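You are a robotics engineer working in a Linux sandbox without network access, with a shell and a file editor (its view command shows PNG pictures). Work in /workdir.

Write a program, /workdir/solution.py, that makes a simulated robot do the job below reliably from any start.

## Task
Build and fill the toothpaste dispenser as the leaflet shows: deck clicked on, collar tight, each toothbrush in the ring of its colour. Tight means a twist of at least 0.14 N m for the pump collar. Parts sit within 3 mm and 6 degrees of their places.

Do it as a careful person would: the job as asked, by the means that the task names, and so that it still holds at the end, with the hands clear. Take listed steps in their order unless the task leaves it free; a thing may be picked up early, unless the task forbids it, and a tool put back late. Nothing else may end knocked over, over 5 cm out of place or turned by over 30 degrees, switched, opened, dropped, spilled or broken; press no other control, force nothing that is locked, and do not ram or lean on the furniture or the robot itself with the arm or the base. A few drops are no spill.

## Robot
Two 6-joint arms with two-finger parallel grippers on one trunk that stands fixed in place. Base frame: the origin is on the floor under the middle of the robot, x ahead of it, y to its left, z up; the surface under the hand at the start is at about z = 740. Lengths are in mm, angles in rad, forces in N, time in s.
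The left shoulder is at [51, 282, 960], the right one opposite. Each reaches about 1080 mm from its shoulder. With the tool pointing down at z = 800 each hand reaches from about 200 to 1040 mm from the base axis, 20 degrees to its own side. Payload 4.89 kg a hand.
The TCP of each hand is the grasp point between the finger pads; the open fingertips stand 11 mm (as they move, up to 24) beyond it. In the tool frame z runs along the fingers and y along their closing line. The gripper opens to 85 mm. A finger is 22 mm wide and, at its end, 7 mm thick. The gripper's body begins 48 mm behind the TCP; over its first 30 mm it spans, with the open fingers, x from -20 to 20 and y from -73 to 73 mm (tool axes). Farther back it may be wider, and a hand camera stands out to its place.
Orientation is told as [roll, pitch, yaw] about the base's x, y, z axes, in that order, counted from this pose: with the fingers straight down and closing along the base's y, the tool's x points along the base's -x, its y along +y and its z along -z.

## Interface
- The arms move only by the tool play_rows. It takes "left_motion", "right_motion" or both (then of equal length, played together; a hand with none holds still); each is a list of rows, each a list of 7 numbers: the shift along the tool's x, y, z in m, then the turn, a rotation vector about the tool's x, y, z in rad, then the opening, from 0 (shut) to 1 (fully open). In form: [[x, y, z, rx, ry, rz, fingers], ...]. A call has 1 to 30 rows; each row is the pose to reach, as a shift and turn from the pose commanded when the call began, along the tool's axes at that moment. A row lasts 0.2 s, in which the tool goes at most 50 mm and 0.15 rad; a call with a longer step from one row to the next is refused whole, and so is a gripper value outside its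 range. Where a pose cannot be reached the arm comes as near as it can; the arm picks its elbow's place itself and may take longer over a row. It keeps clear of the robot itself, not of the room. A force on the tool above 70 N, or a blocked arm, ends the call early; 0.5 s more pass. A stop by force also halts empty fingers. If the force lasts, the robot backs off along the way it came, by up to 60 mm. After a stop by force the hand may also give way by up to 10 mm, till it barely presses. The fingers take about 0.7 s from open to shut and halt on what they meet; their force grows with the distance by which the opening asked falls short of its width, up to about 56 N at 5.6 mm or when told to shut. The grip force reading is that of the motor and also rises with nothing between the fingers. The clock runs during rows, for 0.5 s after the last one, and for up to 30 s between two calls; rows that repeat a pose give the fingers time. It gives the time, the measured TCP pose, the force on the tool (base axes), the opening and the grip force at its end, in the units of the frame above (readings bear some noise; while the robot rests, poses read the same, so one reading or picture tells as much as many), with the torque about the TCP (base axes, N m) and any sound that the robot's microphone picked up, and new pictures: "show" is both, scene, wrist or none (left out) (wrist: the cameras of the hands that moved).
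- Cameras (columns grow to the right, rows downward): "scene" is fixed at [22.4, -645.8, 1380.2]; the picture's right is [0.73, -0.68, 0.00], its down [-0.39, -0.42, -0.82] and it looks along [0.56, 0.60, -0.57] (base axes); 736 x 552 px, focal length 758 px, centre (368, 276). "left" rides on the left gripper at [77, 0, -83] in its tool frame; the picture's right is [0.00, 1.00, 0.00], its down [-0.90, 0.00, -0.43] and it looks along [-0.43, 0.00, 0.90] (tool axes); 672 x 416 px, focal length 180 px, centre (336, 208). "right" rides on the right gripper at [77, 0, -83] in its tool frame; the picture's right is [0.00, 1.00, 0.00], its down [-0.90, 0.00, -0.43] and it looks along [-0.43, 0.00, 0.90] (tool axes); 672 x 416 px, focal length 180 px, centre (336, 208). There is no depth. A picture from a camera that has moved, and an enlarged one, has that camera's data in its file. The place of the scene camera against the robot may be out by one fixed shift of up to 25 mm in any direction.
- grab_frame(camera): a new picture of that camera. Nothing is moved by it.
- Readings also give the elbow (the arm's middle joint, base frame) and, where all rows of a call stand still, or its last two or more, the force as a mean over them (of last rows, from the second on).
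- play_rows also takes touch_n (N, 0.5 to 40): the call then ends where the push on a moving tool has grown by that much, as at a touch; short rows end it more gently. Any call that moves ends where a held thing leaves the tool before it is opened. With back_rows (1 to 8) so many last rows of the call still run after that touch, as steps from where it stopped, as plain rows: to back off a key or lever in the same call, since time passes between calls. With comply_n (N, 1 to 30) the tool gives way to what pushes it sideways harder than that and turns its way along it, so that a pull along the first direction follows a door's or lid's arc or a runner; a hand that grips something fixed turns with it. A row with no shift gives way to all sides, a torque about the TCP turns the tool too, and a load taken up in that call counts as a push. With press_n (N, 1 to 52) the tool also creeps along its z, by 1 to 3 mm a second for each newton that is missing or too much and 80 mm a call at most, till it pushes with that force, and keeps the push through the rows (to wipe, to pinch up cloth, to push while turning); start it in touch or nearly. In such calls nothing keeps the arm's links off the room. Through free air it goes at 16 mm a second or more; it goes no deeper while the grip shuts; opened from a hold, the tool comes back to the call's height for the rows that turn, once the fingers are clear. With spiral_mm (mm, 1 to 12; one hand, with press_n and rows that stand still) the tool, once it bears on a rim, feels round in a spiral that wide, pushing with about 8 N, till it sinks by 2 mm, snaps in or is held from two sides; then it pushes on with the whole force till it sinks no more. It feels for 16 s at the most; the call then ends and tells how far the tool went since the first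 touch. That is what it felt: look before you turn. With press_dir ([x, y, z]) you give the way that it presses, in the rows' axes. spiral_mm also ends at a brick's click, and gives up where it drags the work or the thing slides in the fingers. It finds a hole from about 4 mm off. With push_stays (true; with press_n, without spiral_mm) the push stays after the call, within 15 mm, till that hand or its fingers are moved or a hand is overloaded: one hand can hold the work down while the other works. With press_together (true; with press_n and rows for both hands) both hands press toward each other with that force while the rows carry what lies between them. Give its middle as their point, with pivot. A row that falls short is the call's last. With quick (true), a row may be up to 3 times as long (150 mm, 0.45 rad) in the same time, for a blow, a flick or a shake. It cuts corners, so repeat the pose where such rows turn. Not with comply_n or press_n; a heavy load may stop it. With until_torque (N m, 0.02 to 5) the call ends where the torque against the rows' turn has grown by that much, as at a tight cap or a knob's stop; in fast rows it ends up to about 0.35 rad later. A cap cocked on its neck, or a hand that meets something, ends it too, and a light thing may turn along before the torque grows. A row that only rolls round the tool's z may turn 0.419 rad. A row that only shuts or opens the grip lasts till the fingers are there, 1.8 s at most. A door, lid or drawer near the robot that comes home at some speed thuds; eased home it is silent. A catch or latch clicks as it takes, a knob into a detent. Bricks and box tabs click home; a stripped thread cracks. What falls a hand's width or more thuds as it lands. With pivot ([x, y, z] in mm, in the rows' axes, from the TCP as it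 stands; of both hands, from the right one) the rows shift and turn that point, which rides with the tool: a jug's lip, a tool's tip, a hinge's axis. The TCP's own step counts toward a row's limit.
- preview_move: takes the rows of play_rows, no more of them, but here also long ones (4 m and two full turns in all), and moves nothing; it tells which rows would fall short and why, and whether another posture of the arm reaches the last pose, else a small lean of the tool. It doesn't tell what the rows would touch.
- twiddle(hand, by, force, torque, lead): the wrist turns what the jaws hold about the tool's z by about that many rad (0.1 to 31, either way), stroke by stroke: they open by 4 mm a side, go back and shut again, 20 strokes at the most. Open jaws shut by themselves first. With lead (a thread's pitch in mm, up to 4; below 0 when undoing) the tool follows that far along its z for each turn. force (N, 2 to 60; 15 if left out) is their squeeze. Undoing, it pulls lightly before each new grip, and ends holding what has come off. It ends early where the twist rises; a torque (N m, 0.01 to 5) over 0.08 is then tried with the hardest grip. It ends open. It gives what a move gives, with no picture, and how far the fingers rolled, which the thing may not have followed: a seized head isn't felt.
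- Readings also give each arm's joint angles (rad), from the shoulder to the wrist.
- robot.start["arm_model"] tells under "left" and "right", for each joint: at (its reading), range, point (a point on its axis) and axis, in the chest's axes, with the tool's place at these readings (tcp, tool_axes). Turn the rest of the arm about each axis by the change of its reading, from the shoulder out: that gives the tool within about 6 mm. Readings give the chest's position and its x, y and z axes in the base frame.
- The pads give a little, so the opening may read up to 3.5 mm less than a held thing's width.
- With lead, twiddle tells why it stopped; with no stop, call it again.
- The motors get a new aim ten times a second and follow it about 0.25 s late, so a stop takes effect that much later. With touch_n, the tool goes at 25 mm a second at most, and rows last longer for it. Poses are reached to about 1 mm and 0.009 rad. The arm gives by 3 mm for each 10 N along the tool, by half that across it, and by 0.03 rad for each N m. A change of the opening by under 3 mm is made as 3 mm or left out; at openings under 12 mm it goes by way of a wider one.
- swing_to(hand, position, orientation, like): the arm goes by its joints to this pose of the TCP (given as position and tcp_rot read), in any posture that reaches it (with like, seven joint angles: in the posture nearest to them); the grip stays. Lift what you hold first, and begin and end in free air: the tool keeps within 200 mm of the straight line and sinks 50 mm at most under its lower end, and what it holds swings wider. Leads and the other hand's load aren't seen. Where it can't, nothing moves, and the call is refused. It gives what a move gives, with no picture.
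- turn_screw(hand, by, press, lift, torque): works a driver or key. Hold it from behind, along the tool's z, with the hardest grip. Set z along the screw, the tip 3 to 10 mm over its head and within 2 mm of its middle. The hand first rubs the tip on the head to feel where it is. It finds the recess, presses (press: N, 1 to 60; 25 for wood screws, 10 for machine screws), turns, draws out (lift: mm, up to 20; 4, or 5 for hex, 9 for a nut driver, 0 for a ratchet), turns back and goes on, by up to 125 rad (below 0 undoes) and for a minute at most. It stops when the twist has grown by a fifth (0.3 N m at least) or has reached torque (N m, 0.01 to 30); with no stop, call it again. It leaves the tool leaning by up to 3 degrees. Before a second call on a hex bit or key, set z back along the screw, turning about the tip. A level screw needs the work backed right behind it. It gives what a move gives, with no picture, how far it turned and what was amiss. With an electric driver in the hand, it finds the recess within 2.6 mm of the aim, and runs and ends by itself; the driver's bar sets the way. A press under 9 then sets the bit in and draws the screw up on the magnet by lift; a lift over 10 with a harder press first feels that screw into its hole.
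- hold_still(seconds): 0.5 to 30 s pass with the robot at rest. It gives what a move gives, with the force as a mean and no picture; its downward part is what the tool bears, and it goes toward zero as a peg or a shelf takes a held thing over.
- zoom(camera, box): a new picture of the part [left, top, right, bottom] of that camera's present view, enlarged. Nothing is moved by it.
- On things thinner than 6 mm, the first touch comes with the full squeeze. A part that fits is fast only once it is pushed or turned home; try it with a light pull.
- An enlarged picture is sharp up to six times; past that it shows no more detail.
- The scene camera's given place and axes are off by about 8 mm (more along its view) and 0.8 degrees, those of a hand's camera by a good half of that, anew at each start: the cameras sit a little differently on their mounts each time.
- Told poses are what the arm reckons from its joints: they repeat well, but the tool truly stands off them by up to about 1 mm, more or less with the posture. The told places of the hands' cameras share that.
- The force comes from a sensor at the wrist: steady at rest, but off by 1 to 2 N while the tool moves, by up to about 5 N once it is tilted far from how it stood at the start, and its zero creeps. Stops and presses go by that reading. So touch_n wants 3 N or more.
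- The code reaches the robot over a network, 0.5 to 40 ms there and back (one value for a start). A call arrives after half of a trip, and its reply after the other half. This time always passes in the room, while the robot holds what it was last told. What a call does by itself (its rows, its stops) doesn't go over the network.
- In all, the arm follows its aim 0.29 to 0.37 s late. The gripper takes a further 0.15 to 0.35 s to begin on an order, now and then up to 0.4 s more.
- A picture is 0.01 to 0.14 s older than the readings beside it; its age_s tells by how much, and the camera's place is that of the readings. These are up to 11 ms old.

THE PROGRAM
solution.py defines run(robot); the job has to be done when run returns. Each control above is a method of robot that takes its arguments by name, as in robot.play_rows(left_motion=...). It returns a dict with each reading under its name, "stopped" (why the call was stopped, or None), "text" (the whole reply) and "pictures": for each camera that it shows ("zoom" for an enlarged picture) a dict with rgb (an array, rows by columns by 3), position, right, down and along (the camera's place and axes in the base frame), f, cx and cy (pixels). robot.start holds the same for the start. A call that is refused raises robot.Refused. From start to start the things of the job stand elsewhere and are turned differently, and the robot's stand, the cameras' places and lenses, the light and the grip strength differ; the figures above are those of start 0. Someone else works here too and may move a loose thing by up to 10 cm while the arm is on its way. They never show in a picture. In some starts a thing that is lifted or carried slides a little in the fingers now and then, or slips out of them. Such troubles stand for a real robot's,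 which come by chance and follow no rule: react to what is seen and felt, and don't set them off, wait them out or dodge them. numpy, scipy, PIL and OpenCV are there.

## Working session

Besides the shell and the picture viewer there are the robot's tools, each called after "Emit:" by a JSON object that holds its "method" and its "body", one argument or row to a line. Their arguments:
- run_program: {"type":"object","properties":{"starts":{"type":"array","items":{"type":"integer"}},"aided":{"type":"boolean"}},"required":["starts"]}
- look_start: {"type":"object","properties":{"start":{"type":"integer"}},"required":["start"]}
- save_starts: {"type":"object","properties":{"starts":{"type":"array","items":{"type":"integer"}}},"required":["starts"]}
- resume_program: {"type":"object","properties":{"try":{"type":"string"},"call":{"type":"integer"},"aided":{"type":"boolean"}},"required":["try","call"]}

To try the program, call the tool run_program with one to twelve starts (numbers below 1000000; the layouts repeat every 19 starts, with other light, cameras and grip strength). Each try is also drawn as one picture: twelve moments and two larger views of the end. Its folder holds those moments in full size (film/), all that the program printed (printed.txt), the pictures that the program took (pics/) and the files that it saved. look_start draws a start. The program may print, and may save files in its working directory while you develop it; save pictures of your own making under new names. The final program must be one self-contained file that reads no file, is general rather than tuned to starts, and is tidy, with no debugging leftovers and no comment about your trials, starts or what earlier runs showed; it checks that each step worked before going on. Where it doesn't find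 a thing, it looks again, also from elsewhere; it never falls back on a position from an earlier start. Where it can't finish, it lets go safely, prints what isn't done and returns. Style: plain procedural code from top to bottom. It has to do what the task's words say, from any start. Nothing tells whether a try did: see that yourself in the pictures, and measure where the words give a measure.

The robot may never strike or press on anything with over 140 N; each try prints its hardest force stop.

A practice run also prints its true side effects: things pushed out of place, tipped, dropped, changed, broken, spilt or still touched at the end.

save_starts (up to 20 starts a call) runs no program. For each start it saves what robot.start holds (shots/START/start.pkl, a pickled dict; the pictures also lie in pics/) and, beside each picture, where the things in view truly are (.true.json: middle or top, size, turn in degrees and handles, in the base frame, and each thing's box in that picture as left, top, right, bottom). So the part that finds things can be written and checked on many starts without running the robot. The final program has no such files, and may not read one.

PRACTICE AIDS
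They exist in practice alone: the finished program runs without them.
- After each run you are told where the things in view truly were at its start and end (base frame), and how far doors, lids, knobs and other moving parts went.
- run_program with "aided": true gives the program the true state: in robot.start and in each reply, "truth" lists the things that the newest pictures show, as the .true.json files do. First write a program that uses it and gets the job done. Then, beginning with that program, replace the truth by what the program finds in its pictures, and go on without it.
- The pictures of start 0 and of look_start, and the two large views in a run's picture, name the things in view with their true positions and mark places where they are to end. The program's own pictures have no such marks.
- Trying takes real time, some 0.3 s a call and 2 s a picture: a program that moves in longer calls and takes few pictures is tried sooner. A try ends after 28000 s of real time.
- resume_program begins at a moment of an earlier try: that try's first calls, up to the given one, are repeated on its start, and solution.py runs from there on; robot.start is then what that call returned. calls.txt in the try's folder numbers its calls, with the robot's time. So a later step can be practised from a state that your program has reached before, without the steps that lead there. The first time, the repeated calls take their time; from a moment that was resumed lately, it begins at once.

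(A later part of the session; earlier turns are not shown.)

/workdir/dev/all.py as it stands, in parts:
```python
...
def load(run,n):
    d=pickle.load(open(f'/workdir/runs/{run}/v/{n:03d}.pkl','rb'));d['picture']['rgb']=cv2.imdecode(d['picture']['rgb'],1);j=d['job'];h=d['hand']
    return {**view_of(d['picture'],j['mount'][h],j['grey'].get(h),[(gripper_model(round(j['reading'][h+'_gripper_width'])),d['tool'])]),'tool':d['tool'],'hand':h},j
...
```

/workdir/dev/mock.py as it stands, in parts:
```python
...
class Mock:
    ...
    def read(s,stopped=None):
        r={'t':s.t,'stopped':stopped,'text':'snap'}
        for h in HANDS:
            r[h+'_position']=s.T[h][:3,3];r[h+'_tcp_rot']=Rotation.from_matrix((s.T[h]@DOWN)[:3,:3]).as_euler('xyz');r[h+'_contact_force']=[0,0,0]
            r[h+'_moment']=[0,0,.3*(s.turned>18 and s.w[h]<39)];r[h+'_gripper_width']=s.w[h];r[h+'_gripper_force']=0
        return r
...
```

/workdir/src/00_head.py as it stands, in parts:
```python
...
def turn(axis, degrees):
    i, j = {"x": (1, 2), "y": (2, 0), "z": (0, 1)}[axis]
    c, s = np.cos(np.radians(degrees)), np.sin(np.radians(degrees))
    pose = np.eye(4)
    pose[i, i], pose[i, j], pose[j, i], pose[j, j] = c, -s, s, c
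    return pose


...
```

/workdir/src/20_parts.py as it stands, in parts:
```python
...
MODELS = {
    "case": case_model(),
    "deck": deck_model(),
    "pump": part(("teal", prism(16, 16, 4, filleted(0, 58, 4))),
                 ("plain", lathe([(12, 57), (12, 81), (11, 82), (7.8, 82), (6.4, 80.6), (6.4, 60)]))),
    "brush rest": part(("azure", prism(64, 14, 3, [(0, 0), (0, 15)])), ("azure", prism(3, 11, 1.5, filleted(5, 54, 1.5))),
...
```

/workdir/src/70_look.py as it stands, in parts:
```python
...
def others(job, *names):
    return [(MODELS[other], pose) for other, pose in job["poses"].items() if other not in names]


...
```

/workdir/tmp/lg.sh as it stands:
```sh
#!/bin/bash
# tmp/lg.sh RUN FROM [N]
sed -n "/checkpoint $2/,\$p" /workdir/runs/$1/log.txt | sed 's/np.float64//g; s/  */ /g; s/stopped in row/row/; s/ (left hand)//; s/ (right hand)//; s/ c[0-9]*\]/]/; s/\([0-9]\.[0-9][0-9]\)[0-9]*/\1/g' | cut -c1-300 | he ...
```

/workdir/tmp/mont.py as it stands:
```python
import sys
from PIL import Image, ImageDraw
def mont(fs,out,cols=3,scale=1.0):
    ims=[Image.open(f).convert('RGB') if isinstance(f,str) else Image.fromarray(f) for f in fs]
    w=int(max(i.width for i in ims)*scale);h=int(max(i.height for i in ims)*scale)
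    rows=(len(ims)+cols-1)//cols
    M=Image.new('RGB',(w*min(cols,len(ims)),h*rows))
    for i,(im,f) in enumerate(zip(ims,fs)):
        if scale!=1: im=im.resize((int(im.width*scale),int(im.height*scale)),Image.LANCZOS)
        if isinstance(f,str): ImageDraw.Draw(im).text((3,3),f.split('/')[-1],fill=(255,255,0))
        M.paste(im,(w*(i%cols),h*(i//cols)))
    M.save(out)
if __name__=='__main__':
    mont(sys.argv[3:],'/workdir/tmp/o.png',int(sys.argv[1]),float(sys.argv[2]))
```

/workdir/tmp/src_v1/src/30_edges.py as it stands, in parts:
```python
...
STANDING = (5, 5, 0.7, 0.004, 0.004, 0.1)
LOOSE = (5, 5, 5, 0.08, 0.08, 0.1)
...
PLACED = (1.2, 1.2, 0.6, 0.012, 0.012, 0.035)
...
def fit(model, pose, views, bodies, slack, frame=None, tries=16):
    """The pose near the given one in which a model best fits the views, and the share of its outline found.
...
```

```bash
cd /workdir && cat src/30_edges.py | head -170; cat dev/dbg.py; cat dev/all.py
```

```text
# ---------------------------------------------------------------- fitting outlines to pictures

# how far a thing may be from where it is believed to be: shifts along x, y, z and turns about them
STANDING = (5, 5, 0.7, 0.004, 0.004, 0.1)
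LOOSE = (5, 5, 5, 0.08, 0.08, 0.1)
SEATED = (0.8, 0.8, 0.2, 0.005, 0.005, 0.02)
PLACED = (1.2, 1.2, 0.6, 0.012, 0.012, 0.035)
GRIPPED = (0.5, 0.8, 0.3, 0.01, 0.01, 0.02)
SLID = (3, 0.6, 3, 0.02, 0.1, 0.04)
SEEN = 0.17


def project(view, points):
    seen = (points - view["eye"]) @ view["axes"]
    return view["f"] * seen[..., :2] / np.maximum(seen[..., 2:], 1.0) + view["centre"]


def onto_plane(view, pixels, z):
    rays = np.c_[(pixels - view["centre"]) / view["f"], np.ones(len(pixels))] @ view["axes"].T
    return view["eye"] + rays * ((z - view["eye"][2]) / rays[:, 2:])


def in_picture(view, pixels, border=0):
    height, width = view["rgb"].shape[:2]
    return ((pixels >= border) & (pixels <= (width - 1 - border, height - 1 - border))).all(-1)


def sample(image, pixels):
    """Image values at a two-dimensional array of pixel positions."""
    return cv2.remap(image, pixels.astype(np.float32), None, cv2.INTER_LINEAR,
                     borderMode=cv2.BORDER_REPLICATE)


def hidden(eye, points, bodies):
    """Which points are covered, seen from the eye, by one of the (model, pose) bodies."""
    covered = np.zeros(len(points), bool)
    for model, pose in bodies:
        origin = apply(inverse(pose), eye)
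        rays = (points - eye) @ pose[:3, :3]
        slabs = (model["corners"][[0, -1], None] - origin) / np.where(np.abs(rays) < 1e-9, 1e-9, rays)
        near = np.flatnonzero((slabs.min(0).max(1) <= np.minimum(slabs.max(0).min(1), 1)) & ~covered)
        if not len(near):
            continue
        a, b, c = (model["faces"] - origin).transpose(1, 0, 2)
        facing = (a * model["normals"]).sum(1) < 0
        a, b, c, normals, rays = a[facing], b[facing], c[facing], model["normals"][facing], rays[near]
        through = (rays @ np.cross(a, b).T <= 0) & (rays @ np.cross(b, c).T <= 0) & (rays @ np.cross(c, a).T <= 0)
        covered[near] = (through & (rays @ normals.T < (a * normals).sum(1) - 0.05)).any(1)
    return covered


def contour(model, pose, view, bodies, spacing=5.0):
    """Evenly spaced visible spots on a model's outline: edge numbers and shares along them."""
    edges = model["edges"]
    toward = apply(inverse(pose), view["eye"]) - edges[:, 0]
    front = (edges[:, 2:] * toward[:, None]).sum(2) > 0
    drawn = np.flatnonzero((front[:, 0] != front[:, 1]) | (model["sharp"] & front.all(1)))
    ends = project(view, apply(pose, edges[drawn, :2]))
    lengths = np.clip(np.linalg.norm(ends[:, 1] - ends[:, 0], axis=1), 1e-6, 1500)
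    total = np.cumsum(lengths)
    spots = np.arange(spacing / 2, total[-1], max(spacing, total[-1] / 1200))
    which = np.searchsorted(total, spots)
    numbers, shares = drawn[which], 1 - (total[which] - spots) / lengths[which]
    points = apply(pose, edge_points(model, numbers, shares) + 0.2 * edges[numbers, 2:].sum(1))
    keep = in_picture(view, project(view, points), 4)
    keep[keep] = ~hidden(view["eye"], points[keep], [(model, pose), *bodies, *view["bodies"]])
    return numbers[keep], shares[keep]


def edge_points(model, numbers, shares):
    edges = model["edges"][numbers]
    return edges[:, 0] + shares[:, None] * (edges[:, 1] - edges[:, 0])


def edge_profiles(model, pose, view, numbers, shares, reach, scale):
    """The picture's edges across the outline, to reach pixels on either side: their strength and how their colour suits."""
    points = apply(pose, edge_points(model, numbers, shares))
    along = unit(model["edges"][numbers, 1] - model["edges"][numbers, 0]) @ pose[:3, :3].T
    pixels = project(view, points)
    tangent = unit(project(view, points + 0.1 * along) - pixels)[:, None]
    across = tangent[..., ::-1] * (1, -1)
    grid = pixels[:, None] + np.arange(-reach - 1, reach + 2)[:, None] * across
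    colours = sum(sample(view["rgb"], grid + side * tangent) for side in (-1.5, 0, 1.5)) / 3
    strength = np.linalg.norm(colours[:, 2:] - colours[:, :-2], axis=2)
    names, which = np.unique(model["edge_colours"][numbers], return_inverse=True)
    beside = [labels_at(view["labels"], grid[:, 2:-2] + side * (1.5 + scale) * across) for side in (-1, 1)]
    own = np.array([likeness(name) for name in names])[which[:, None], beside].max(0)
    return points, across[:, 0], strength, np.clip(2 * own, 0.3, 1)


def nearest_edges(strength, suits, spread):
    """For each profile the offset of the likeliest edge, and how clear that edge is (0 to 1)."""
    before, middle, after = strength[:, :-2], strength[:, 1:-1], strength[:, 2:]
    offsets = np.arange(middle.shape[1]) - middle.shape[1] // 2
    peaks = np.where((middle >= before) & (middle > after), np.maximum(middle - 4, 0), 0)
    best = np.arange(len(peaks)), (suits * peaks ** 0.7 * np.exp(-0.5 * (offsets / spread) ** 2)).argmax(1)
    fraction = 0.5 * (after[best] - before[best]) / np.maximum(2 * middle[best] - before[best] - after[best], 1e-6)
    return offsets[best[1]] + np.clip(fraction, -0.5, 0.5), suits[best] * peaks[best] / (peaks[best] + 15)


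def pixel_rates(view, points, across):
    """How many pixels each point moves across its edge for each mm along x, y and z."""
    seen = (points - view["eye"]) @ view["axes"]
    depthwise = -(seen[:, :2] * across).sum(1) / seen[:, 2]
    return view["f"] / seen[:, 2:] * np.c_[across, depthwise] @ view["axes"].T


def edge_matches(model, pose, view, bodies, spread):
    """Outline points, the ways across their edges, the picture's edges along those ways, and weights."""
    numbers, shares = contour(model, pose, view, bodies)
    if len(numbers) < 8:
        return np.zeros((0, 3)), np.zeros((0, 3)), np.zeros(0), np.zeros(0)
    scale = view["f"] / max((apply(pose, model["middle"]) - view["eye"]) @ view["axes"][:, 2], 60)
    spread = np.clip(spread * scale, 1.2, 40)
    points, across, strength, suits = edge_profiles(model, pose, view, numbers, shares, int(2.5 * spread) + 2, scale)
    offsets, clarity = nearest_edges(strength, suits, spread)
    rates = pixel_rates(view, points, across)
    weights = clarity / (1 + (offsets / (0.7 * spread)) ** 2) ** 2
    return points, unit(rates), offsets / np.linalg.norm(rates, axis=1), weights


def refine(model, pose, views, bodies, slack, frame, change, spreads):
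    """Draws a model onto the nearest edges. Gives the share of its outline found, its change and its pose."""
    local, origin, stiffness = inverse(frame) @ pose, np.zeros(3), np.diag(0.25 / np.square(slack))
    for spread in spreads:
        pose = frame @ nudged(local, change, origin)
        matches = [edge_matches(model, pose, view, bodies, spread) for view in views]
        points, ways, gaps, weights = map(np.concatenate, zip(*matches))
        if len(points) < 15:
            return 0.0, change, pose
        ways = ways @ frame[:3, :3]
        rates = np.c_[ways, np.cross(apply(inverse(frame), points) - change[:3], ways)]
        change = change + np.linalg.solve(rates.T * weights @ rates + stiffness,
                                          rates.T @ (weights * gaps) - stiffness @ change)
    rarity = (ways @ np.linalg.inv(ways.T @ ways / len(ways) + 0.08 * np.eye(3)) * ways).sum(1)
    return weights @ rarity / rarity.mean() / (len(weights) + 10), change, frame @ nudged(local, change, origin)


def fit(model, pose, views, bodies, slack, frame=None, tries=16):
    """The pose near the given one in which a model best fits the views, and the share of its outline found.

    slack tells how far it may plausibly have shifted along and turned about the axes of frame.
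    """
    frame = shift(*apply(pose, model["middle"])) if frame is None else frame
    spreads = [spread for spread in (2.5, 1.5, 0.8, 0.4, 0.25) if spread <= max(slack)]
    random = np.random.default_rng(0)
    best = refine(model, pose, views, bodies, slack, frame, np.zeros(6), spreads[-3:])
    for k in range(tries):
        draw = random.normal(size=6) * slack
        start = draw * 2 * k / tries if k < tries / 2 else best[1] + 0.3 * draw
        trial = refine(model, pose, views, bodies, slack, frame, start, spreads)
        if trial[0] > best[0] + 0.01:
            best = trial
    found, change, _ = refine(model, pose, views, bodies, slack, frame, best[1], (0.4, 0.25, 0.25))
    if slack is STANDING:
        change[2:5] = 0
    return frame @ nudged(inverse(frame) @ pose, change, np.zeros(3)), found


import warnings as _w;_w.filterwarnings("ignore",message="Gimbal")
import pickle as _pickle, time as _time, os as _os, json as _json, glob as _glob
np.set_printoptions(precision=2,suppress=True,linewidth=200)
_N=[0]
def six(T): return np.r_[T[:3,3],Rotation.from_matrix(T[:3,:3]).as_euler('xyz',degrees=True)]
def note(job,*a):
    with open('log.txt','a') as f: print(f"[{job['reading']['t']:.0f}s c{_time.process_time():.0f}]",*a,file=f)
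def draw(v,bodies,others=()):
    im=(255*(np.clip(v['rgb'],0,255)/255)**.8).astype(np.uint8)
    for i,(m,T) in enumerate(bodies):
        n,s=contour(m,T,v,bodies[:i]+bodies[i+1:]+list(others))
        for u in project(v,apply(T,edge_points(m,n,s))): im[int(round(u[1])):int(round(u[1]))+1,int(round(u[0]))]=(255,0,255)
    return im
def keep_picture(job,hand,picture,tool):
    _N[0]+=1;_os.makedirs('v',exist_ok=True)
    p=dict(picture);p['rgb']=cv2.imencode('.jpg',p['rgb'],[cv2.IMWRITE_JPEG_QUALITY,97,cv2.IMWRITE_JPEG_SAMPLING_FACTOR,cv2.IMWRITE_JPEG_SAMPLING_FACTOR_444])[1]
    j={k:v for k,v in job.items() if k not in('robot','reading','views','free')};j['reading']={k:v for k,v in job['reading'].items() if k not in('pictures','arm_model')}
    _pickle.dump(dict(picture=p,hand=hand,tool=tool,job=j),open(f'v/{_N[0]:03d}.pkl','wb'))
def show_fit(job,name,view,pose,found):
    old=job['poses'].get(name,pose);m=MODELS[name]['middle']
    note(job,f'  fit#{_N[0]}',name,np.round(found,2),'d',apply(pose,m)-apply(old,m),np.degrees(rotation_vector(pose@inverse(old))))
    im=draw(view,[(MODELS[name],pose)],others(job,name));cv2.putText(im,f'{_N[0]} {name} {np.round(found,2)}',(5,20),0,0.7,(255,255,0),2)
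    cv2.imwrite(f'v/{_N[0]:03d}.jpg',im[...,::-1],[cv2.IMWRITE_JPEG_QUALITY,92,cv2.IMWRITE_JPEG_SAMPLING_FACTOR,cv2.IMWRITE_JPEG_SAMPLING_FACTOR_444])
_NAMES={'dispenser case':'case','brush rest':'brush rest','paste pump':'pump','push paddle':'paddle','floss drawer':'drawer','mint toothpaste':'tube','small beaker':'first beaker','soap holder':'soap holder','amber soap':'soap','top deck':'deck','pump collar':'collar',**{c+' toothbrush':c+' brush' for c in('red','yellow','green','blue')}}
def true_poses(items):
    P={}
    for t in items:
        n=_NAMES.get(t['name'])
        if n is None: continue
        c=t['centre']
        if n=='tube': T=shift(c[0],c[1],753)@turn('z',t['yaw'])@turn('x',97.2)@shift(0,0,-77.5)
        else: T=shift(*c)@turn('z',t['yaw'])@shift(*-MODELS[n]['middle']);T[2,3]=t['foot_top_z'][0]
        if n=='first beaker' and n in P and np.linalg.norm((P[n]-T)[:3,3])>20: n='second beaker'
        P[n]=T
    if 'paddle' in P: P['paddle block']=P['paddle']@shift(0,45,-4)
    for k,c in enumerate(('yellow','blue','red','green')):
        if c+' brush' in P: P['brush block']=P[c+' brush']@shift(67.5-45*k,0,-4)
    return P
def layout_truth(s):
    items=[]
    for d in _glob.glob('/workdir/shots/*'):
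        if int(d.split('/')[-1])%19==s%19:
            for f in _glob.glob(d+'/pics/*.true.json'):
                j=_json.load(open(f));items+=j if isinstance(j,list) else j['things']
    f=f'/workdir/runs/009_start{s%19}/truth.pkl'
    if _os.path.exists(f): items+=_pickle.load(open(f,'rb'))
    return true_poses(items)
RESUME=None
def checkpoint(job,name):
    j={k:v for k,v in job.items() if k not in('robot','reading')}
    _os.makedirs('cp',exist_ok=True);_pickle.dump(j,open(f'cp/{name}.pkl','wb'));note(job,'## checkpoint',name,'t',job['reading']['t'])
def restore(job):
    if not RESUME: return False
    job.update(_pickle.load(open(f'/workdir/runs/{RESUME[0]}/cp/{RESUME[1]}.pkl','rb')));return True
def extra_text(r):
    return ' | '.join(l for l in r['text'].split('\n') if not l.startswith(('t:','left_','right_','chest','truth','left joints allow','right joints allow')) and l.strip()).split('; the commanded')[0].replace('the force on the tool changed by as much as was asked','touch')[:400]
def heard(job,hand):
    x=extra_text(job['reading'])
    if x: note(job,'   >',x)
def show_search(job,name,views,spot,pose,support):
    note(job,f'  search#{_N[0]}',len(views),name,round(support,2),'spot',spot[:2],'middle',apply(pose,MODELS[name]['middle']),six(pose)[3:])
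    im=np.hstack([draw(v,[(MODELS[name],pose)],others(job,*job['lost'])) for v in views])
    cv2.imwrite(f'v/{_N[0]:03d}.jpg',im[...,::-1],[cv2.IMWRITE_JPEG_QUALITY,92,cv2.IMWRITE_JPEG_SAMPLING_FACTOR,cv2.IMWRITE_JPEG_SAMPLING_FACTOR_444])
import glob,sys,pickle,time
for f in sorted(glob.glob('/workdir/src/*.py'))+['/workdir/dev/dbg.py']: exec(compile(open(f).read(),f,'exec'))
sys.path.insert(0,'/workdir/tmp')
from mont import mont
def load(run,n):
    d=pickle.load(open(f'/workdir/runs/{run}/v/{n:03d}.pkl','rb'));d['picture']['rgb']=cv2.imdecode(d['picture']['rgb'],1);j=d['job'];h=d['hand']
    return {**view_of(d['picture'],j['mount'][h],j['grey'].get(h),[(gripper_model(round(j['reading'][h+'_gripper_width'])),d['tool'])]),'tool':d['tool'],'hand':h},j
PAL=np.array([(220,220,220),(150,220,220),(120,130,90),(110,70,50),(220,160,80),(255,255,0),(255,0,0),(0,255,0),(0,0,255),(0,140,120),(60,160,255),(0,0,0)],np.uint8)
```

```bash
cd /workdir && tmp/lg.sh 032_start13 paddle 90 | cut -c1-200
```

```text
[294s] ## checkpoint paddle t 294.2
[294s] === transfer paddle left 1.1 74 [ 0. 2.88 65.54 -180. -12. -90. ] case
[301s] fit#47 paddle [0.41 0.42] d [0.12 0.24 0. ] [ 0. 0. -0.09]
[308s] fit#48 paddle [0.33 0.38] d [-0.24 0.11 0. ] [0. 0. 0.15]
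[310s] gripped paddle 51.9 45.8 [-0.8 -0.4 0.8]
[313s] fit#49 paddle [0.34 0.4 ] d [ 0.75 -0.02 -1.04] [0.1 0.64 0.2 ]
[322s] fit#50 case [0.44] d [-0.59 0.05 0. ] [ 0. 0. -0.1]
[322s] fit#51 paddle [0.49 0.51] d [ 0.57 -0.15 0. ] [-0.15 -0.26 0.12]
[322s] insert paddle [-0. 0.] left 75.04 off [ 1.03 -0.51 75.04]
[333s] > row 11: the held thing left the tool
[354s] lag right [ 0.35 -0.21 -3.3 ]
[361s] identify paddle 0.01 [ 642.1 -143.38 742.2 -90. -0. 66.53]
[388s] search#58 4 paddle 0.32 spot [ 813.95 -125.79] middle [ 781.76 -135.12 799.15] [88.96 0.88 87. ]
[438s] identify leaflet 0.49 [985.4 -37.83 740. 0. 0. -93.39]
[438s] identify paddle block 0.32 [ 641.92 398.43 740. 0. 0. -100.89]
[438s] identify brush block 0.39 [ 809.56 -297.68 740. 0. 0. 88.35]
[438s] identify paddle 0.0 [ 601.87 410.53 744. 0. 0. -100.86]
[438s] identify red brush 0.25 [ 808.38 -320.32 744. 0. 0. -94.02]
[438s] identify yellow brush 0.3 [ 810.55 -230.32 744. 0. 0. -94.02]
[438s] identify green brush 0.24 [ 807.62 -365.23 744. 0. 0. -94.05]
[438s] identify blue brush 0.3 [ 809.71 -275.35 744. 0. 0. -93.13]
[438s] identify first beaker 0.27 [ 733.4 -314.17 740. 0. 0. -110.8 ]
[438s] identify second beaker 0.27 [ 615.52 -224.29 740. 0. 0. -116.59]
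[438s] identify tube 0.33 [ 617.92 167.87 763.01 97.2 0. -146.9 ]
[438s] identify soap 0.31 [ 840.21 -475.65 740. 0. 0. 97.83]
[438s] identify drawer 0.35 [737.78 211.05 740. 0. 0. -73.33]
[438s] identify soap holder 0.29 [ 897.69 -364.1 740. 0. 0. -117.17]
[438s] identify collar 0.43 [801.97 130.45 740. 0. 0. 100.22]
[510s] identify leaflet 0.41 [984.39 -38.08 740. 0. 0. -93.42]
[510s] identify paddle block 0.4 [ 642.02 398.11 740. 0. 0. -100.79]
[510s] identify brush block 0.37 [ 809.21 -298.03 740. 0. 0. -91.53]
[510s] identify paddle 0.0 [ 590.61 405.62 744. 0. 0. -101.22]
[510s] identify red brush 0.29 [ 808.21 -320.24 744. 0. 0. -91.09]
[510s] identify yellow brush 0.27 [ 810.2 -230.49 744. 0. 0. -90.75]
[510s] identify green brush 0.32 [ 807.1 -365.43 744. 0. 0. -90.38]
[510s] identify blue brush 0.29 [ 809.34 -275.39 744. 0. 0. -88.48]
[510s] identify first beaker 0.29 [ 732.96 -314.27 740. 0. 0. 113.18]
[510s] identify second beaker 0.31 [ 615.57 -224.82 740. 0. 0. -58.05]
[510s] identify tube 0.35 [ 617.79 167.63 763.01 97.2 0. -146.97]
[510s] identify soap 0.43 [ 840.14 -475.8 740. 0. 0. 98.12]
[510s] identify drawer 0.31 [738.11 210.38 740. 0. 0. -73.66]
[510s] identify soap holder 0.26 [ 897.64 -364.15 740. 0. 0. 62.92]
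[510s] identify collar 0.4 [801.37 130.18 740. 0. 0. 134.1 ]
[510s] !!! GAVE UP paddle
[510s] ## checkpoint drawer t 509.9
[510s] === transfer deck right 0.1 28 [ -3. 13. 44.1 180. 0. 0. ] None
[552s] fit#75 deck [0.53 0.53] d [-0.02 -0.15 0. ] [ 0. -0. 0.01]
[560s] fit#76 deck [0.45 0.45] d [-0.4 0.03 0. ] [-0. 0. 0.04]
[563s] gripped deck 6.1 44.7 [-1. 0.3 0.6]
[566s] fit#77 deck [0.45 0.45] d [-0.84 0.02 -0.1 ] [ 0.07 -0.11 0.04]
[577s] fit#78 deck [0.12 0.48] d [-0.88 0.25 -6.84] [-1.44 -0.73 -0. ]
[577s] insert deck [-0. 0.] left 15.83 off [-1.61 -0.46 15.83]
[587s] fit#79 deck [0.47 0.47] d [-0.05 -0.03 0.35] [ 0.14 -0.01 -0. ]
[587s] insert deck [ 0. -0.] left -0.16 off [ 0.12 -0.06 -0.16]
[635s] identify leaflet 0.48 [985.44 -37.79 740. 0. 0. -93.41]
[635s] identify paddle block 0.32 [ 641.98 398.59 740. 0. 0. -100.83]
[635s] identify brush block 0.38 [ 809.42 -297.72 740. 0. 0. 88.3 ]
[635s] identify paddle 0.0 [ 602.1 410.66 744. 0. 0. -100.93]
[635s] identify red brush 0.25 [ 808.4 -320.46 744. 0. 0. -94.78]
[635s] identify yellow brush 0.31 [ 810.57 -230.28 744. 0. 0. -91.32]
[635s] identify green brush 0.23 [ 807.53 -365.49 744. 0. 0. -94.92]
[635s] identify blue brush 0.31 [ 809.71 -275.47 744. 0. 0. -93.93]
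[635s] identify first beaker 0.28 [ 733.24 -314.01 740. 0. 0. -88.6 ]
[635s] identify second beaker 0.25 [ 615.52 -224.71 740. 0. 0. -10.8 ]
[635s] identify tube 0.32 [ 617.75 167.88 763.01 97.2 0. -146.94]
[635s] identify soap 0.32 [ 840.15 -475.84 740. 0. 0. 97.7 ]
[635s] identify drawer 0.35 [737.85 211.21 740. 0. 0. -73.34]
[635s] identify soap holder 0.29 [ 897.58 -364.02 740. 0. 0. -117.15]
[635s] identify collar 0.4 [802. 130.44 740. 0. 0. 19.91]
[706s] identify leaflet 0.22 [983.51 -49.66 740. 0. 0. -93.41]
[706s] identify paddle block 0.39 [ 642.03 398.47 740. 0. 0. -100.72]
[706s] identify brush block 0.36 [ 809.36 -297.92 740. 0. 0. -91.5 ]
[706s] identify paddle 0.0 [ 596.84 407.11 744. 0. 0. -100.67]
[706s] identify red brush 0.27 [ 808.44 -320.27 744. 0. 0. -92.03]
[706s] identify yellow brush 0.28 [ 810.23 -230.35 744. 0. 0. -89.62]
[706s] identify green brush 0.32 [ 807.32 -365.29 744. 0. 0. -89.89]
[706s] identify blue brush 0.29 [ 809.46 -275.33 744. 0. 0. -89.86]
[706s] identify first beaker 0.28 [ 733.02 -314.23 740. 0. 0. -179.26]
[706s] identify second beaker 0.28 [ 615.62 -224.84 740. 0. 0. -104.15]
[706s] identify tube 0.35 [ 617.78 167.79 763.01 97.2 0. -146.98]
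[706s] identify soap 0.44 [ 840.33 -475.92 740. 0. 0. 98.15]
[706s] identify drawer 0.31 [738.28 210.64 740. 0. 0. -73.59]
[706s] identify soap holder 0.27 [ 897.91 -364.1 740. 0. 0. 62.92]
[706s] identify collar 0.4 [801.61 130.13 740. 0. 0. 178.38]
[706s] !!! GAVE UP drawer
[706s] ## checkpoint deck t 706.1
[706s] === transfer deck right 0.2 28 [ -3. 13. 44.1 180. 0. 0. ] case
[746s] fit#96 deck [0.52 0.52] d [-0.2 -0.11 0. ] [-0. 0. -0.05]
[754s] fit#97 deck [0.45 0.45] d [0.16 0.12 0. ] [-0. 0. -0.05]
[758s] gripped deck 6.1 44.9 [-1.3 0. 0.6]
```

```bash
cd /workdir && python3 -c "
import cv2
im=cv2.imread('runs/032_start13/v/058.jpg');print(im.shape)
h,w=im.shape[:2]
import numpy as np
q=[im[:,i*w//4:(i+1)*w//4] for i in range(4)]
cv2.imwrite('tmp/o.png',np.vstack([np.hstack(q[:2]),np.hstack(q[2:])]))"; grep -n "" runs/032_start13/calls.txt | awk -F'[ :]+' '1' | grep -E " 3[23][0-9]\.[0-9]" | cut -c1-200 | head -20
```

```text
(416, 2688, 3)
153:153 322.0 s play_rows
154:154 322.0 s zoom
155:155 322.6 s zoom
156:156 324.7 s play_rows
157:157 325.8 s play_rows
158:158 326.9 s play_rows
159:159 328.0 s play_rows
160:160 329.1 s play_rows
161:161 330.1 s play_rows
162:162 332.8 s play_rows
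163:163 334.7 s play_rows
164:164 336.4 s play_rows
```

View /workdir/tmp/o.png

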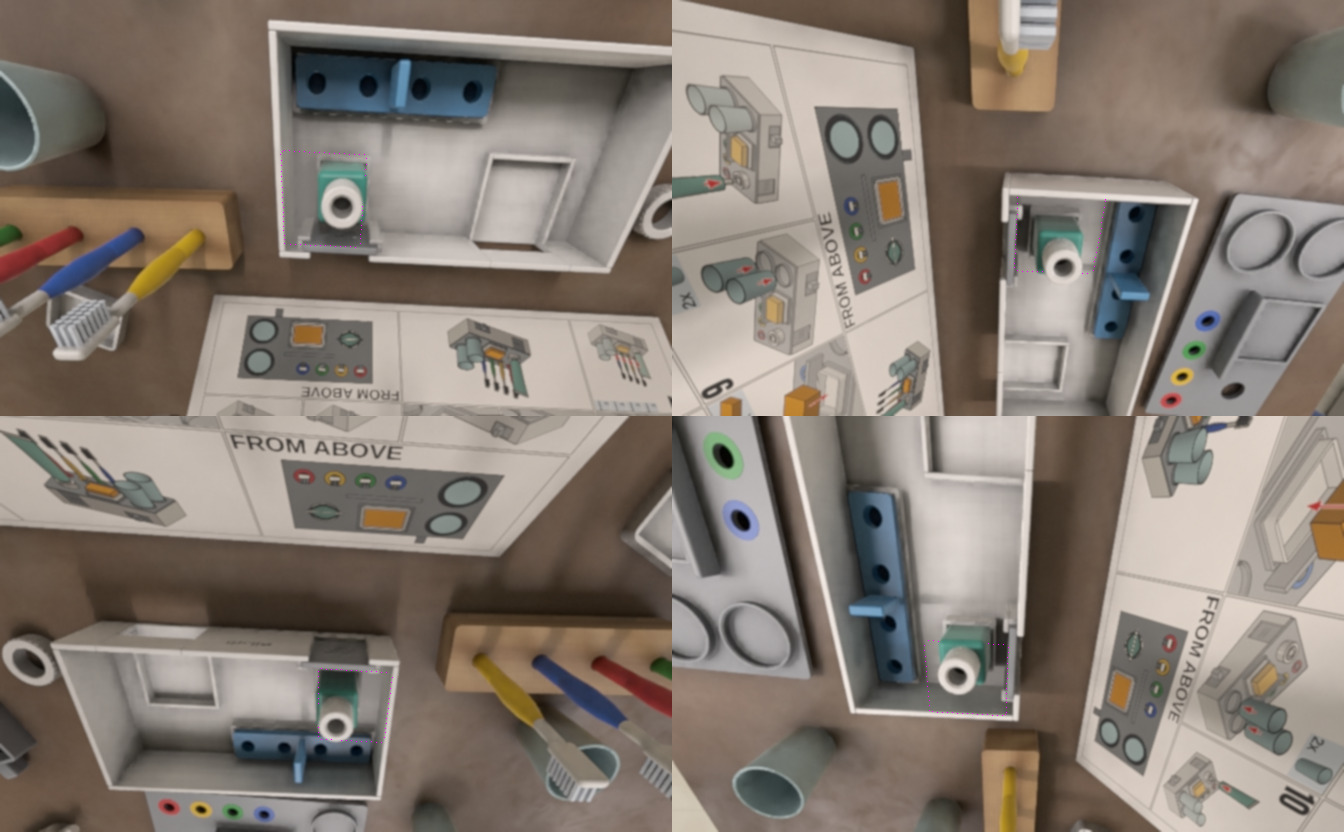

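```bash
cd /workdir && tmp/lg.sh 032_start17 "green brush" 60 | cut -c1-170
```

```text
[1473s] ## checkpoint green brush t 1472.7
[1473s] === transfer green brush right 1.2 34 [ -0. -0. 184.65 -180. 0. -90. ] deck
[1478s] fit#194 green brush [0.42 0.46] d [ 0.48 -0.18 0. ] [ 0. 0. -0.02]
[1484s] lag right [ 0.13 1.3 -1.65]
[1487s] fit#195 green brush [0.39 0.42] d [0.1 0.17 0. ] [ 0. 0. -0.07]
[1490s] gripped green brush 12.0 50.2 [ 0.1 0.6 -0.5]
[1493s] fit#196 green brush [0.35 0.39] d [-0.14 0.76 -0.06] [ 0.2 -0.09 -0.05]
[1500s] lag right [ 0.78 0.49 -1.83]
[1500s] !!! DROP green brush [ 694.73 44.09 1048.14]
[1501s] > heard: thud
[1503s] TRAVEL FAILED right False [ 703.83 93.28 1009.35 -179.8 -0.2 -176.37]
[1505s] > right hand out of reach, approached as far as the arm can: row 5 (row 5: joint 3 at its end (1 is at the shoulder); short by 10.0 mm and 0.0 rad)
[1506s] lag right [-0.5 -0.4 -9.5]
[1508s] > right hand out of reach, approached as far as the arm can: row 2 (row 2: joint 3 at its end (1 is at the shoulder); short by 6.0 mm and 0.0 rad)
[1509s] lag right [ -1.2 -1.3 -15.8]
[1530s] identify green brush 0.06 [774.8 7.45 745.64 -89.5 0. 92.59]
[1558s] search#203 4 green brush 0.24 spot [694.73 44.09] middle [675.18 14.78 815.53] [-90.75 8.59 93.1 ]
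[1558s] === transfer green brush left 10.9 34 [ -0. -22.02 190.02 180. 45. -90. ] None
[1584s] fit#204 green brush [0.21 0.38] d [2.49 0.73 3.06] [ 5.43 5.18 -0.79]
[1591s] fit#205 green brush [0.34 0.38] d [0. 0.03 0. ] [-0. -0. -0.07]
[1593s] gripped green brush 12.0 50.2 [-0.1 -1.9 -1.1]
[1596s] fit#206 green brush [0.39 0.39] d [0.08 0.78 0.03] [-0.23 0. 0.54]
[1607s] fit#207 green brush [0.35 0.41] d [ 1.43 -1.98 0.45] [ 0.13 0.32 -1.41]
[1607s] insert green brush [-0. 0.] left 55.36 off [ 0.53 -2.29 55.36]
[1618s] fit#208 green brush [0.39 0.41] d [0.35 0.17 0.13] [ 0.08 -0.14 -0.17]
[1618s] insert green brush [ 0. -0.] left -0.4 off [-0.38 0.04 -0.4 ]
[1624s] === transfer green brush right 1.3 34 [ -0. -0. 184.65 -180. 0. -90. ] deck
[1640s] fit#209 green brush [0.18 0.15] d [ 3.52 -0.76 0. ] [ 0. -0. -8.38]
[1640s] === transfer green brush right 1.3 34 [ -0. -0. 184.65 -180. 0. -90. ] deck
[1644s] fit#210 green brush [0.19 0.32] d [-1.31 0.43 1.64] [0.98 1.58 2.19]
[1650s] lag right [ 1.99 -0.11 0.27]
[1654s] fit#211 green brush [0.27 0.27] d [-0. 0.26 0. ] [ 0. -0. 2.13]
[1656s] gripped green brush 12.0 49.6 [-0.2 1.1 -0.6]
[1659s] fit#212 green brush [0.32 0.3 ] d [ 0.21 -0.08 -0.01] [-0.18 -0.05 0.2 ]
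[1668s] lag right [1.23 0.24 2.41]
[1670s] fit#213 deck [0.46] d [-0.15 0.15 0. ] [ 0. 0. -0.]
[1670s] fit#214 green brush [0.26 0.29] d [0.39 0.34 0.06] [ 0.09 -0.12 0.12]
[1670s] insert green brush [-0. 0.] left 78.29 off [ 0.57 1.27 78.29]
[1683s] lag right [ 0.18 -0.01 2.24]
[1683s] fit#215 deck [0.47] d [0.08 0.1 0. ] [ 0. 0. -0.]
[1683s] fit#216 green brush [0.2 0.22] d [0.15 0.19 0.01] [ 0.14 -0.07 0.17]
[1683s] insert green brush [ 0. -0.] left 0.79 off [0.34 0.5 0.79]
[1690s] lag right [-0.3 0.2 -2.3]
[1692s] fit#217 deck [0.46] d [-0.19 -0.08 0. ] [0. 0. 0.01]
[1692s] fit#218 green brush [0.28 0.28] d [-0.02 0.24 0.04] [-0.18 0.05 0.27]
[1692s] placed green brush 0.24 0.32
[1692s] ## checkpoint blue brush t 1691.7
[1692s] === transfer blue brush right 1.3 34 [ -0. -0. 184.65 -180. 0. -90. ] deck
[1698s] fit#219 blue brush [0.43 0.47] d [0.92 0.23 0. ] [0. 0. 2.39]
[1704s] fit#220 blue brush [0.42 0.43] d [ 0.08 -0.01 0. ] [0. 0. 0.14]
[1707s] gripped blue brush 12.0 49.7 [-0.7 1. -0.8]
[1710s] fit#221 blue brush [0.41 0.4 ] d [0.11 0.12 0. ] [-0.2 -0.11 0.06]
[1716s] fit#222 deck [0.47] d [ 0.11 -0.03 0. ] [ 0. 0. -0.]
[1716s] fit#223 blue brush [0.38 0.4 ] d [-0.3 0.09 0.05] [0.1 0.19 0.04]
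[1716s] insert blue brush [-0. 0.] left 77.66 off [-0.38 1.06 77.66]
[1730s] fit#224 deck [0.47] d [0.04 0.39 0. ] [0. 0. 0.01]
[1730s] fit#225 blue brush [0.34 0.35] d [0.02 0.32 0. ] [ 0.07 -0.04 0.03]
[1730s] insert blue brush [ 0. -0.] left -0.45 off [ 0.48 0.19 -0.45]
[1749s] pinch 14.0 2.5 [-0.7 1.1 -1.2]
[1754s] fit#226 deck [0.51] d [ 0.22 -0.24 0. ] [0. 0. 0.01]
```

```bash
cd /workdir && tmp/lg.sh 032_start81 "green brush" 50 | cut -c1-170
```

```text
[1794s] ## checkpoint green brush t 1793.5
[1794s] === transfer green brush right 1.3 34 [ -0. -0. 184.65 -180. 0. -90. ] deck
[1800s] fit#234 green brush [0.41 0.44] d [ 0.24 -0.03 0. ] [0. 0. 0.39]
[1807s] fit#235 green brush [0.35 0.37] d [ 0.25 -0.01 0. ] [0. 0. 0.26]
[1810s] gripped green brush 11.9 50.7 [-0.1 -0.3 1. ]
[1813s] fit#236 green brush [0.28 0.35] d [ 0.2 -1.07 0.92] [-0.04 -0.4 1.13]
[1819s] !!! DROP green brush [ 694.96 11.36 1010.93]
[1820s] > heard: thud
[1822s] TRAVEL FAILED right False [ 670.65 70.84 1008.76 179.78 -0.44 -160.66]
[1835s] lag right [0.7 1.1 2.1]
[1845s] lag left [-1.24 -1.92 1.5 ]
[1852s] identify green brush 0.03 [696.59 -24.94 746.05 87.93 -75.99 165.58]
[1880s] search#243 4 green brush 0.32 spot [694.94 12.12] middle [700.11 14.57 901.33] [ 0.17 -0.23 108.25]
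[1880s] === transfer green brush left 1.5 34 [ -0. -0. 184.65 -180. 0. -90. ] deck
[1898s] fit#244 green brush [0.26 0.28] d [-0.23 0.4 0. ] [-0. 0. 1.44]
[1904s] fit#245 green brush [0.24 0.24] d [-0.26 -0.24 -0. ] [-0. -0. 0.74]
[1907s] gripped green brush 11.9 50.6 [ 0. -0.2 0.6]
[1910s] fit#246 green brush [0.19 0.2 ] d [-0.07 0.65 -0.02] [ 0.17 0.05 -0.17]
[1919s] fit#247 deck [0.46] d [-0.09 1. 0. ] [ 0. 0. -0.03]
[1919s] fit#248 green brush [0.23 0.28] d [-1.29 0.28 1.36] [ 0.32 -0.2 -0.12]
[1919s] insert green brush [-0. 0.] left 79.39 off [-1.31 -0.59 79.39]
[1933s] > row 22: touch
[1933s] fit#249 deck [0.49] d [0.04 0.15 0. ] [ 0. 0. -0.03]
[1933s] fit#250 green brush [0.21 0.22] d [0.11 0.32 0.01] [ 0.04 -0.08 0.05]
[1933s] insert green brush [ 0. -0.] left 1.3 off [ 0.15 -0.03 1.3 ]
[1940s] fit#251 deck [0.47] d [0.05 0.02 0. ] [0. 0. 0.02]
[1940s] fit#252 green brush [0.23 0.28] d [0.52 0.01 0.18] [-0.14 0.4 0.04]
[1940s] placed green brush 0.54 0.42
[1940s] ## checkpoint blue brush t 1939.7
[1940s] === transfer blue brush right 1.3 34 [ -0. -0. 184.65 -180. 0. -90. ] deck
[1953s] fit#253 blue brush [0.42 0.47] d [0.63 0.23 0. ] [ 0. 0. -1.17]
[1963s] lag right [-1.36 1.34 -0.91]
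[1963s] fit#254 blue brush [0.39 0.41] d [0.09 0.07 0. ] [ 0. 0. -0.14]
[1966s] gripped blue brush 11.9 50.8 [-0.4 -0.2 0.7]
[1969s] fit#255 blue brush [0.31 0.42] d [-0.15 -1.08 0.77] [ 0.16 -0.36 1.08]
[1976s] fit#256 deck [0.5] d [ 0.2 -1.3 0. ] [0. 0. 0.02]
[1976s] fit#257 blue brush [0.39 0.43] d [ 0.18 -0.05 0.14] [-0.04 0.12 0.02]
[1976s] insert blue brush [-0. 0.] left 77.92 off [-1.65 0.99 77.92]
[1991s] lag right [-0.79 -0.09 2.39]
[1991s] fit#258 deck [0.46] d [-0.14 -0.02 0. ] [ 0. 0. -0.01]
[1991s] fit#259 blue brush [0.38 0.38] d [-0.03 0.04 0.03] [-0.07 0.02 0.07]
[1991s] insert blue brush [ 0. -0.] left 0.85 off [ 1.19 -0.28 0.85]
[1998s] lag right [ 0. -0.1 -2.5]
[2012s] pinch 14.0 4.9 [-0.5 0.3 1.1]
[2017s] fit#260 deck [0.53] d [0.11 0.04 0. ] [0. 0. 0.02]
[2017s] fit#261 blue brush [0.33 0.41] d [ 0.34 -0.21 0.09] [-0.24 -0.05 -0.71]
[2017s] placed blue brush 0.40 0.74
```

```bash
cd /workdir && python3 tmp/mont.py 3 0.7 runs/032_start17/v/{204,206,208,210,212,218}.jpg runs/032_start81/v/{244,246,252}.jpg
```

```text
(no output)
```

View /workdir/tmp/o.png

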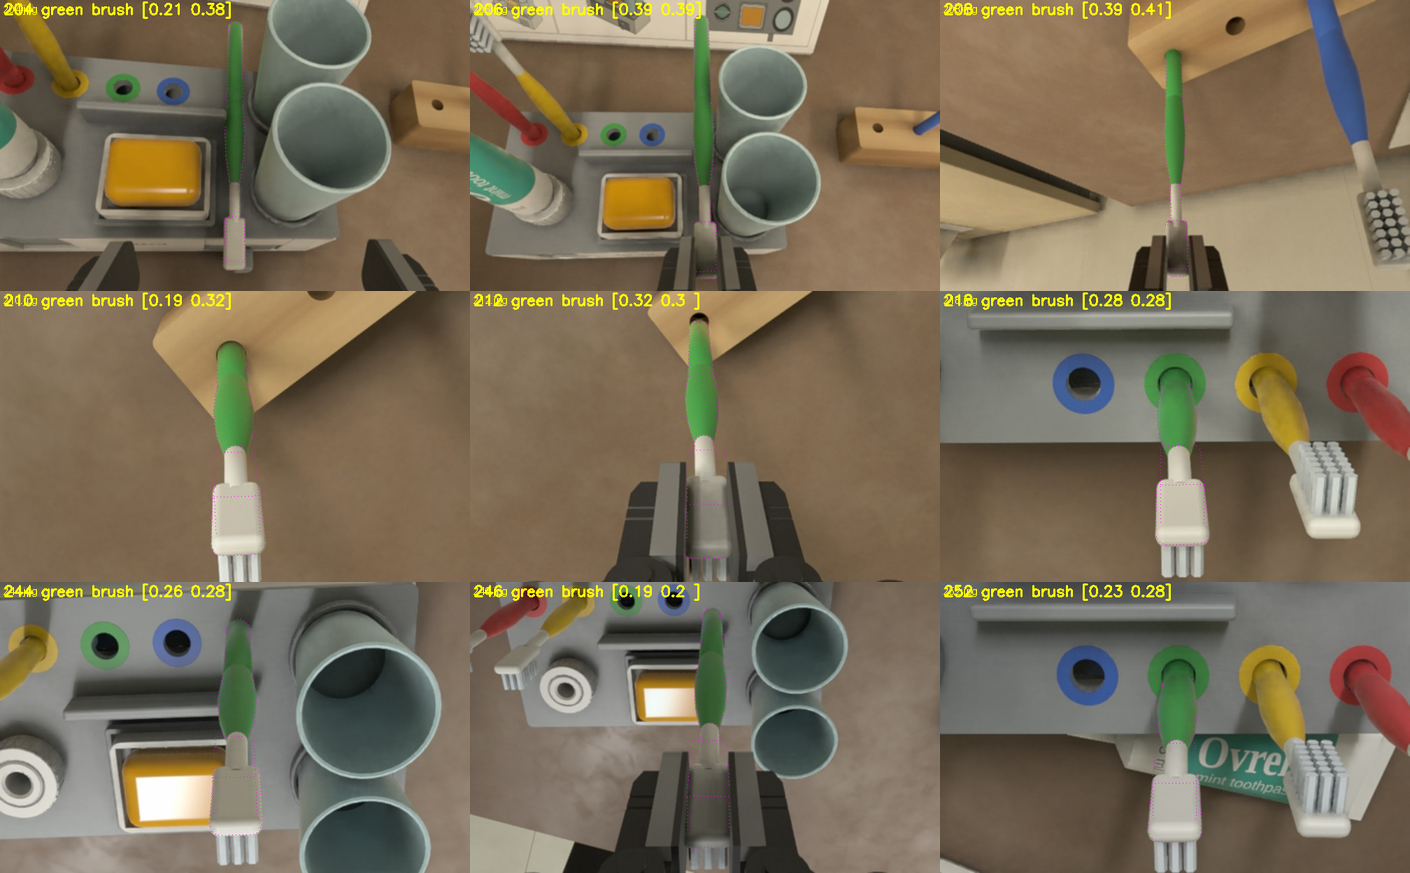

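```bash
cd /workdir && export OMP_NUM_THREADS=1 && cat > tmp/g1.py <<'E'
exec(open('/workdir/dev/all.py').read())
import re
for run in sys.argv[1:]:
    L=open(f'/workdir/runs/{run}/log.txt').read().split('\n')
    out=[]
    for l in L:
        m=re.search(r'fit#(\d+) (\w+ brush) \[',l)
        if not m: continue
        n,name=int(m.group(1)),m.group(2)
        v,j=load(run,n)
        if any(j['held'].values()): continue
        P=j['poses'][name]
        slacks=(PLACED,LOOSE) if name in j['built'] else (STANDING,LOOSE)
        r=[max(fit(MODELS[name],Q,[v],others(j,name),s)[1] for s in slacks) for Q in (P,P@turn('z',180))]
        out.append(f"{n}{name[0]}{'S' if name in j['built'] else ''}:{r[0]:.2f}/{r[1]/r[0]:.2f}")
    print(run,' '.join(out),flush=True)
E
(python3 tmp/g1.py 032_start17 031_start112 031_start113 031_start114 > tmp/a.txt &  python3 tmp/g1.py 032_start81 031_start115 031_start116 032_start6 > tmp/b.txt; wait); cat tmp/a.txt tmp/b.txt
```

```text
032_start17 166r:0.47/1.04 167r:0.42/1.11 176r:0.36/0.79 177r:0.28/0.73 184rS:0.35/0.65 185y:0.48/0.97 186y:0.45/1.00 193yS:0.45/0.81 194g:0.46/0.94 195g:0.42/0.98 204g:0.38/1.15 205g:0.38/1.12 209g:0.18/2.67 210g:0.32/1.53 211g:0.28/1.44 218gS:0.28/1.67 219b:0.47/0.94 220b:0.43/1.01 227bS:0.39/0.69 239rS:0.37/0.79 241yS:0.35/0.81 243gS:0.21/1.60 245bS:0.45/0.57
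031_start112 146r:0.47/0.95 147r:0.44/1.03 154rS:0.43/0.98 155y:0.48/0.78 156y:0.43/1.07 163yS:0.45/0.84 164g:0.47/1.00 165g:0.40/1.02 172gS:0.44/0.87 173b:0.48/0.94 174b:0.44/1.05 181bS:0.43/0.86 193rS:0.29/1.05 195yS:0.32/1.11 197gS:0.39/1.06 199bS:0.43/0.86
031_start113 148r:0.46/0.99 149r:0.43/1.11 156rS:0.46/0.85 157y:0.34/0.98 158y:0.38/1.21 165yS:0.47/0.96 166g:0.47/0.98 167g:0.45/1.08 174gS:0.46/0.80 175b:0.44/1.05 176b:0.42/1.15 183bS:0.44/1.08 195rS:0.28/1.11 197yS:0.35/1.08 199gS:0.39/0.85 201bS:0.44/1.09
031_start114 150r:0.48/0.81 151r:0.34/1.00 158rS:0.48/0.71 159y:0.36/0.81 160y:0.36/0.89 167yS:0.48/0.63 168g:0.48/0.82 169g:0.38/0.99 176gS:0.39/0.81 177b:0.50/0.84 178b:0.42/0.99 185bS:0.48/0.70 197rS:0.32/0.79 199yS:0.28/0.96 201gS:0.30/0.90 203bS:0.47/0.71
032_start81 199r:0.46/1.04 200r:0.33/1.07 209r:0.34/0.74 210r:0.29/0.91 216r:0.21/1.07 217r:0.26/1.03 224rS:0.40/0.94 225y:0.46/0.80 226y:0.40/1.02 233yS:0.44/0.84 234g:0.44/0.91 235g:0.36/1.07 244g:0.28/1.26 245g:0.24/1.41 252gS:0.31/1.49 253b:0.46/0.94 254b:0.41/1.07 261bS:0.41/0.79
031_start115 151r:0.48/0.83 152r:0.36/1.04 159rS:0.48/0.80 160y:0.50/0.91 161y:0.37/1.02 168yS:0.46/0.82 169g:0.49/0.85 170g:0.36/1.09 177gS:0.44/0.84 178b:0.48/0.89 179b:0.37/1.07 186bS:0.45/0.81 198rS:0.35/0.86 200yS:0.34/1.02 202gS:0.43/0.78 204bS:0.45/0.80
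031_start116 154r:0.44/1.09 155r:0.39/1.14 162rS:0.39/0.79 163y:0.46/1.07 164y:0.42/1.20 171yS:0.42/0.81 172g:0.40/1.02 173g:0.38/1.21 180gS:0.34/0.98 181b:0.43/0.90 182b:0.41/1.23 189bS:0.38/0.72 201rS:0.31/1.05 203yS:0.33/1.09 205gS:0.32/0.96 207bS:0.39/0.81
032_start6 217r:0.46/1.01 218r:0.41/0.97 225rS:0.39/0.95 226y:0.47/0.96 227y:0.44/0.84 235y:0.45/0.93 236y:0.43/1.00 243yS:0.45/0.77 244g:0.47/0.97 245g:0.42/0.95 252gS:0.43/0.86 253b:0.47/0.90 254b:0.45/1.03 261bS:0.41/0.70 273rS:0.37/0.85 275yS:0.37/0.85 277gS:0.36/0.76 279bS:0.45/0.54
```

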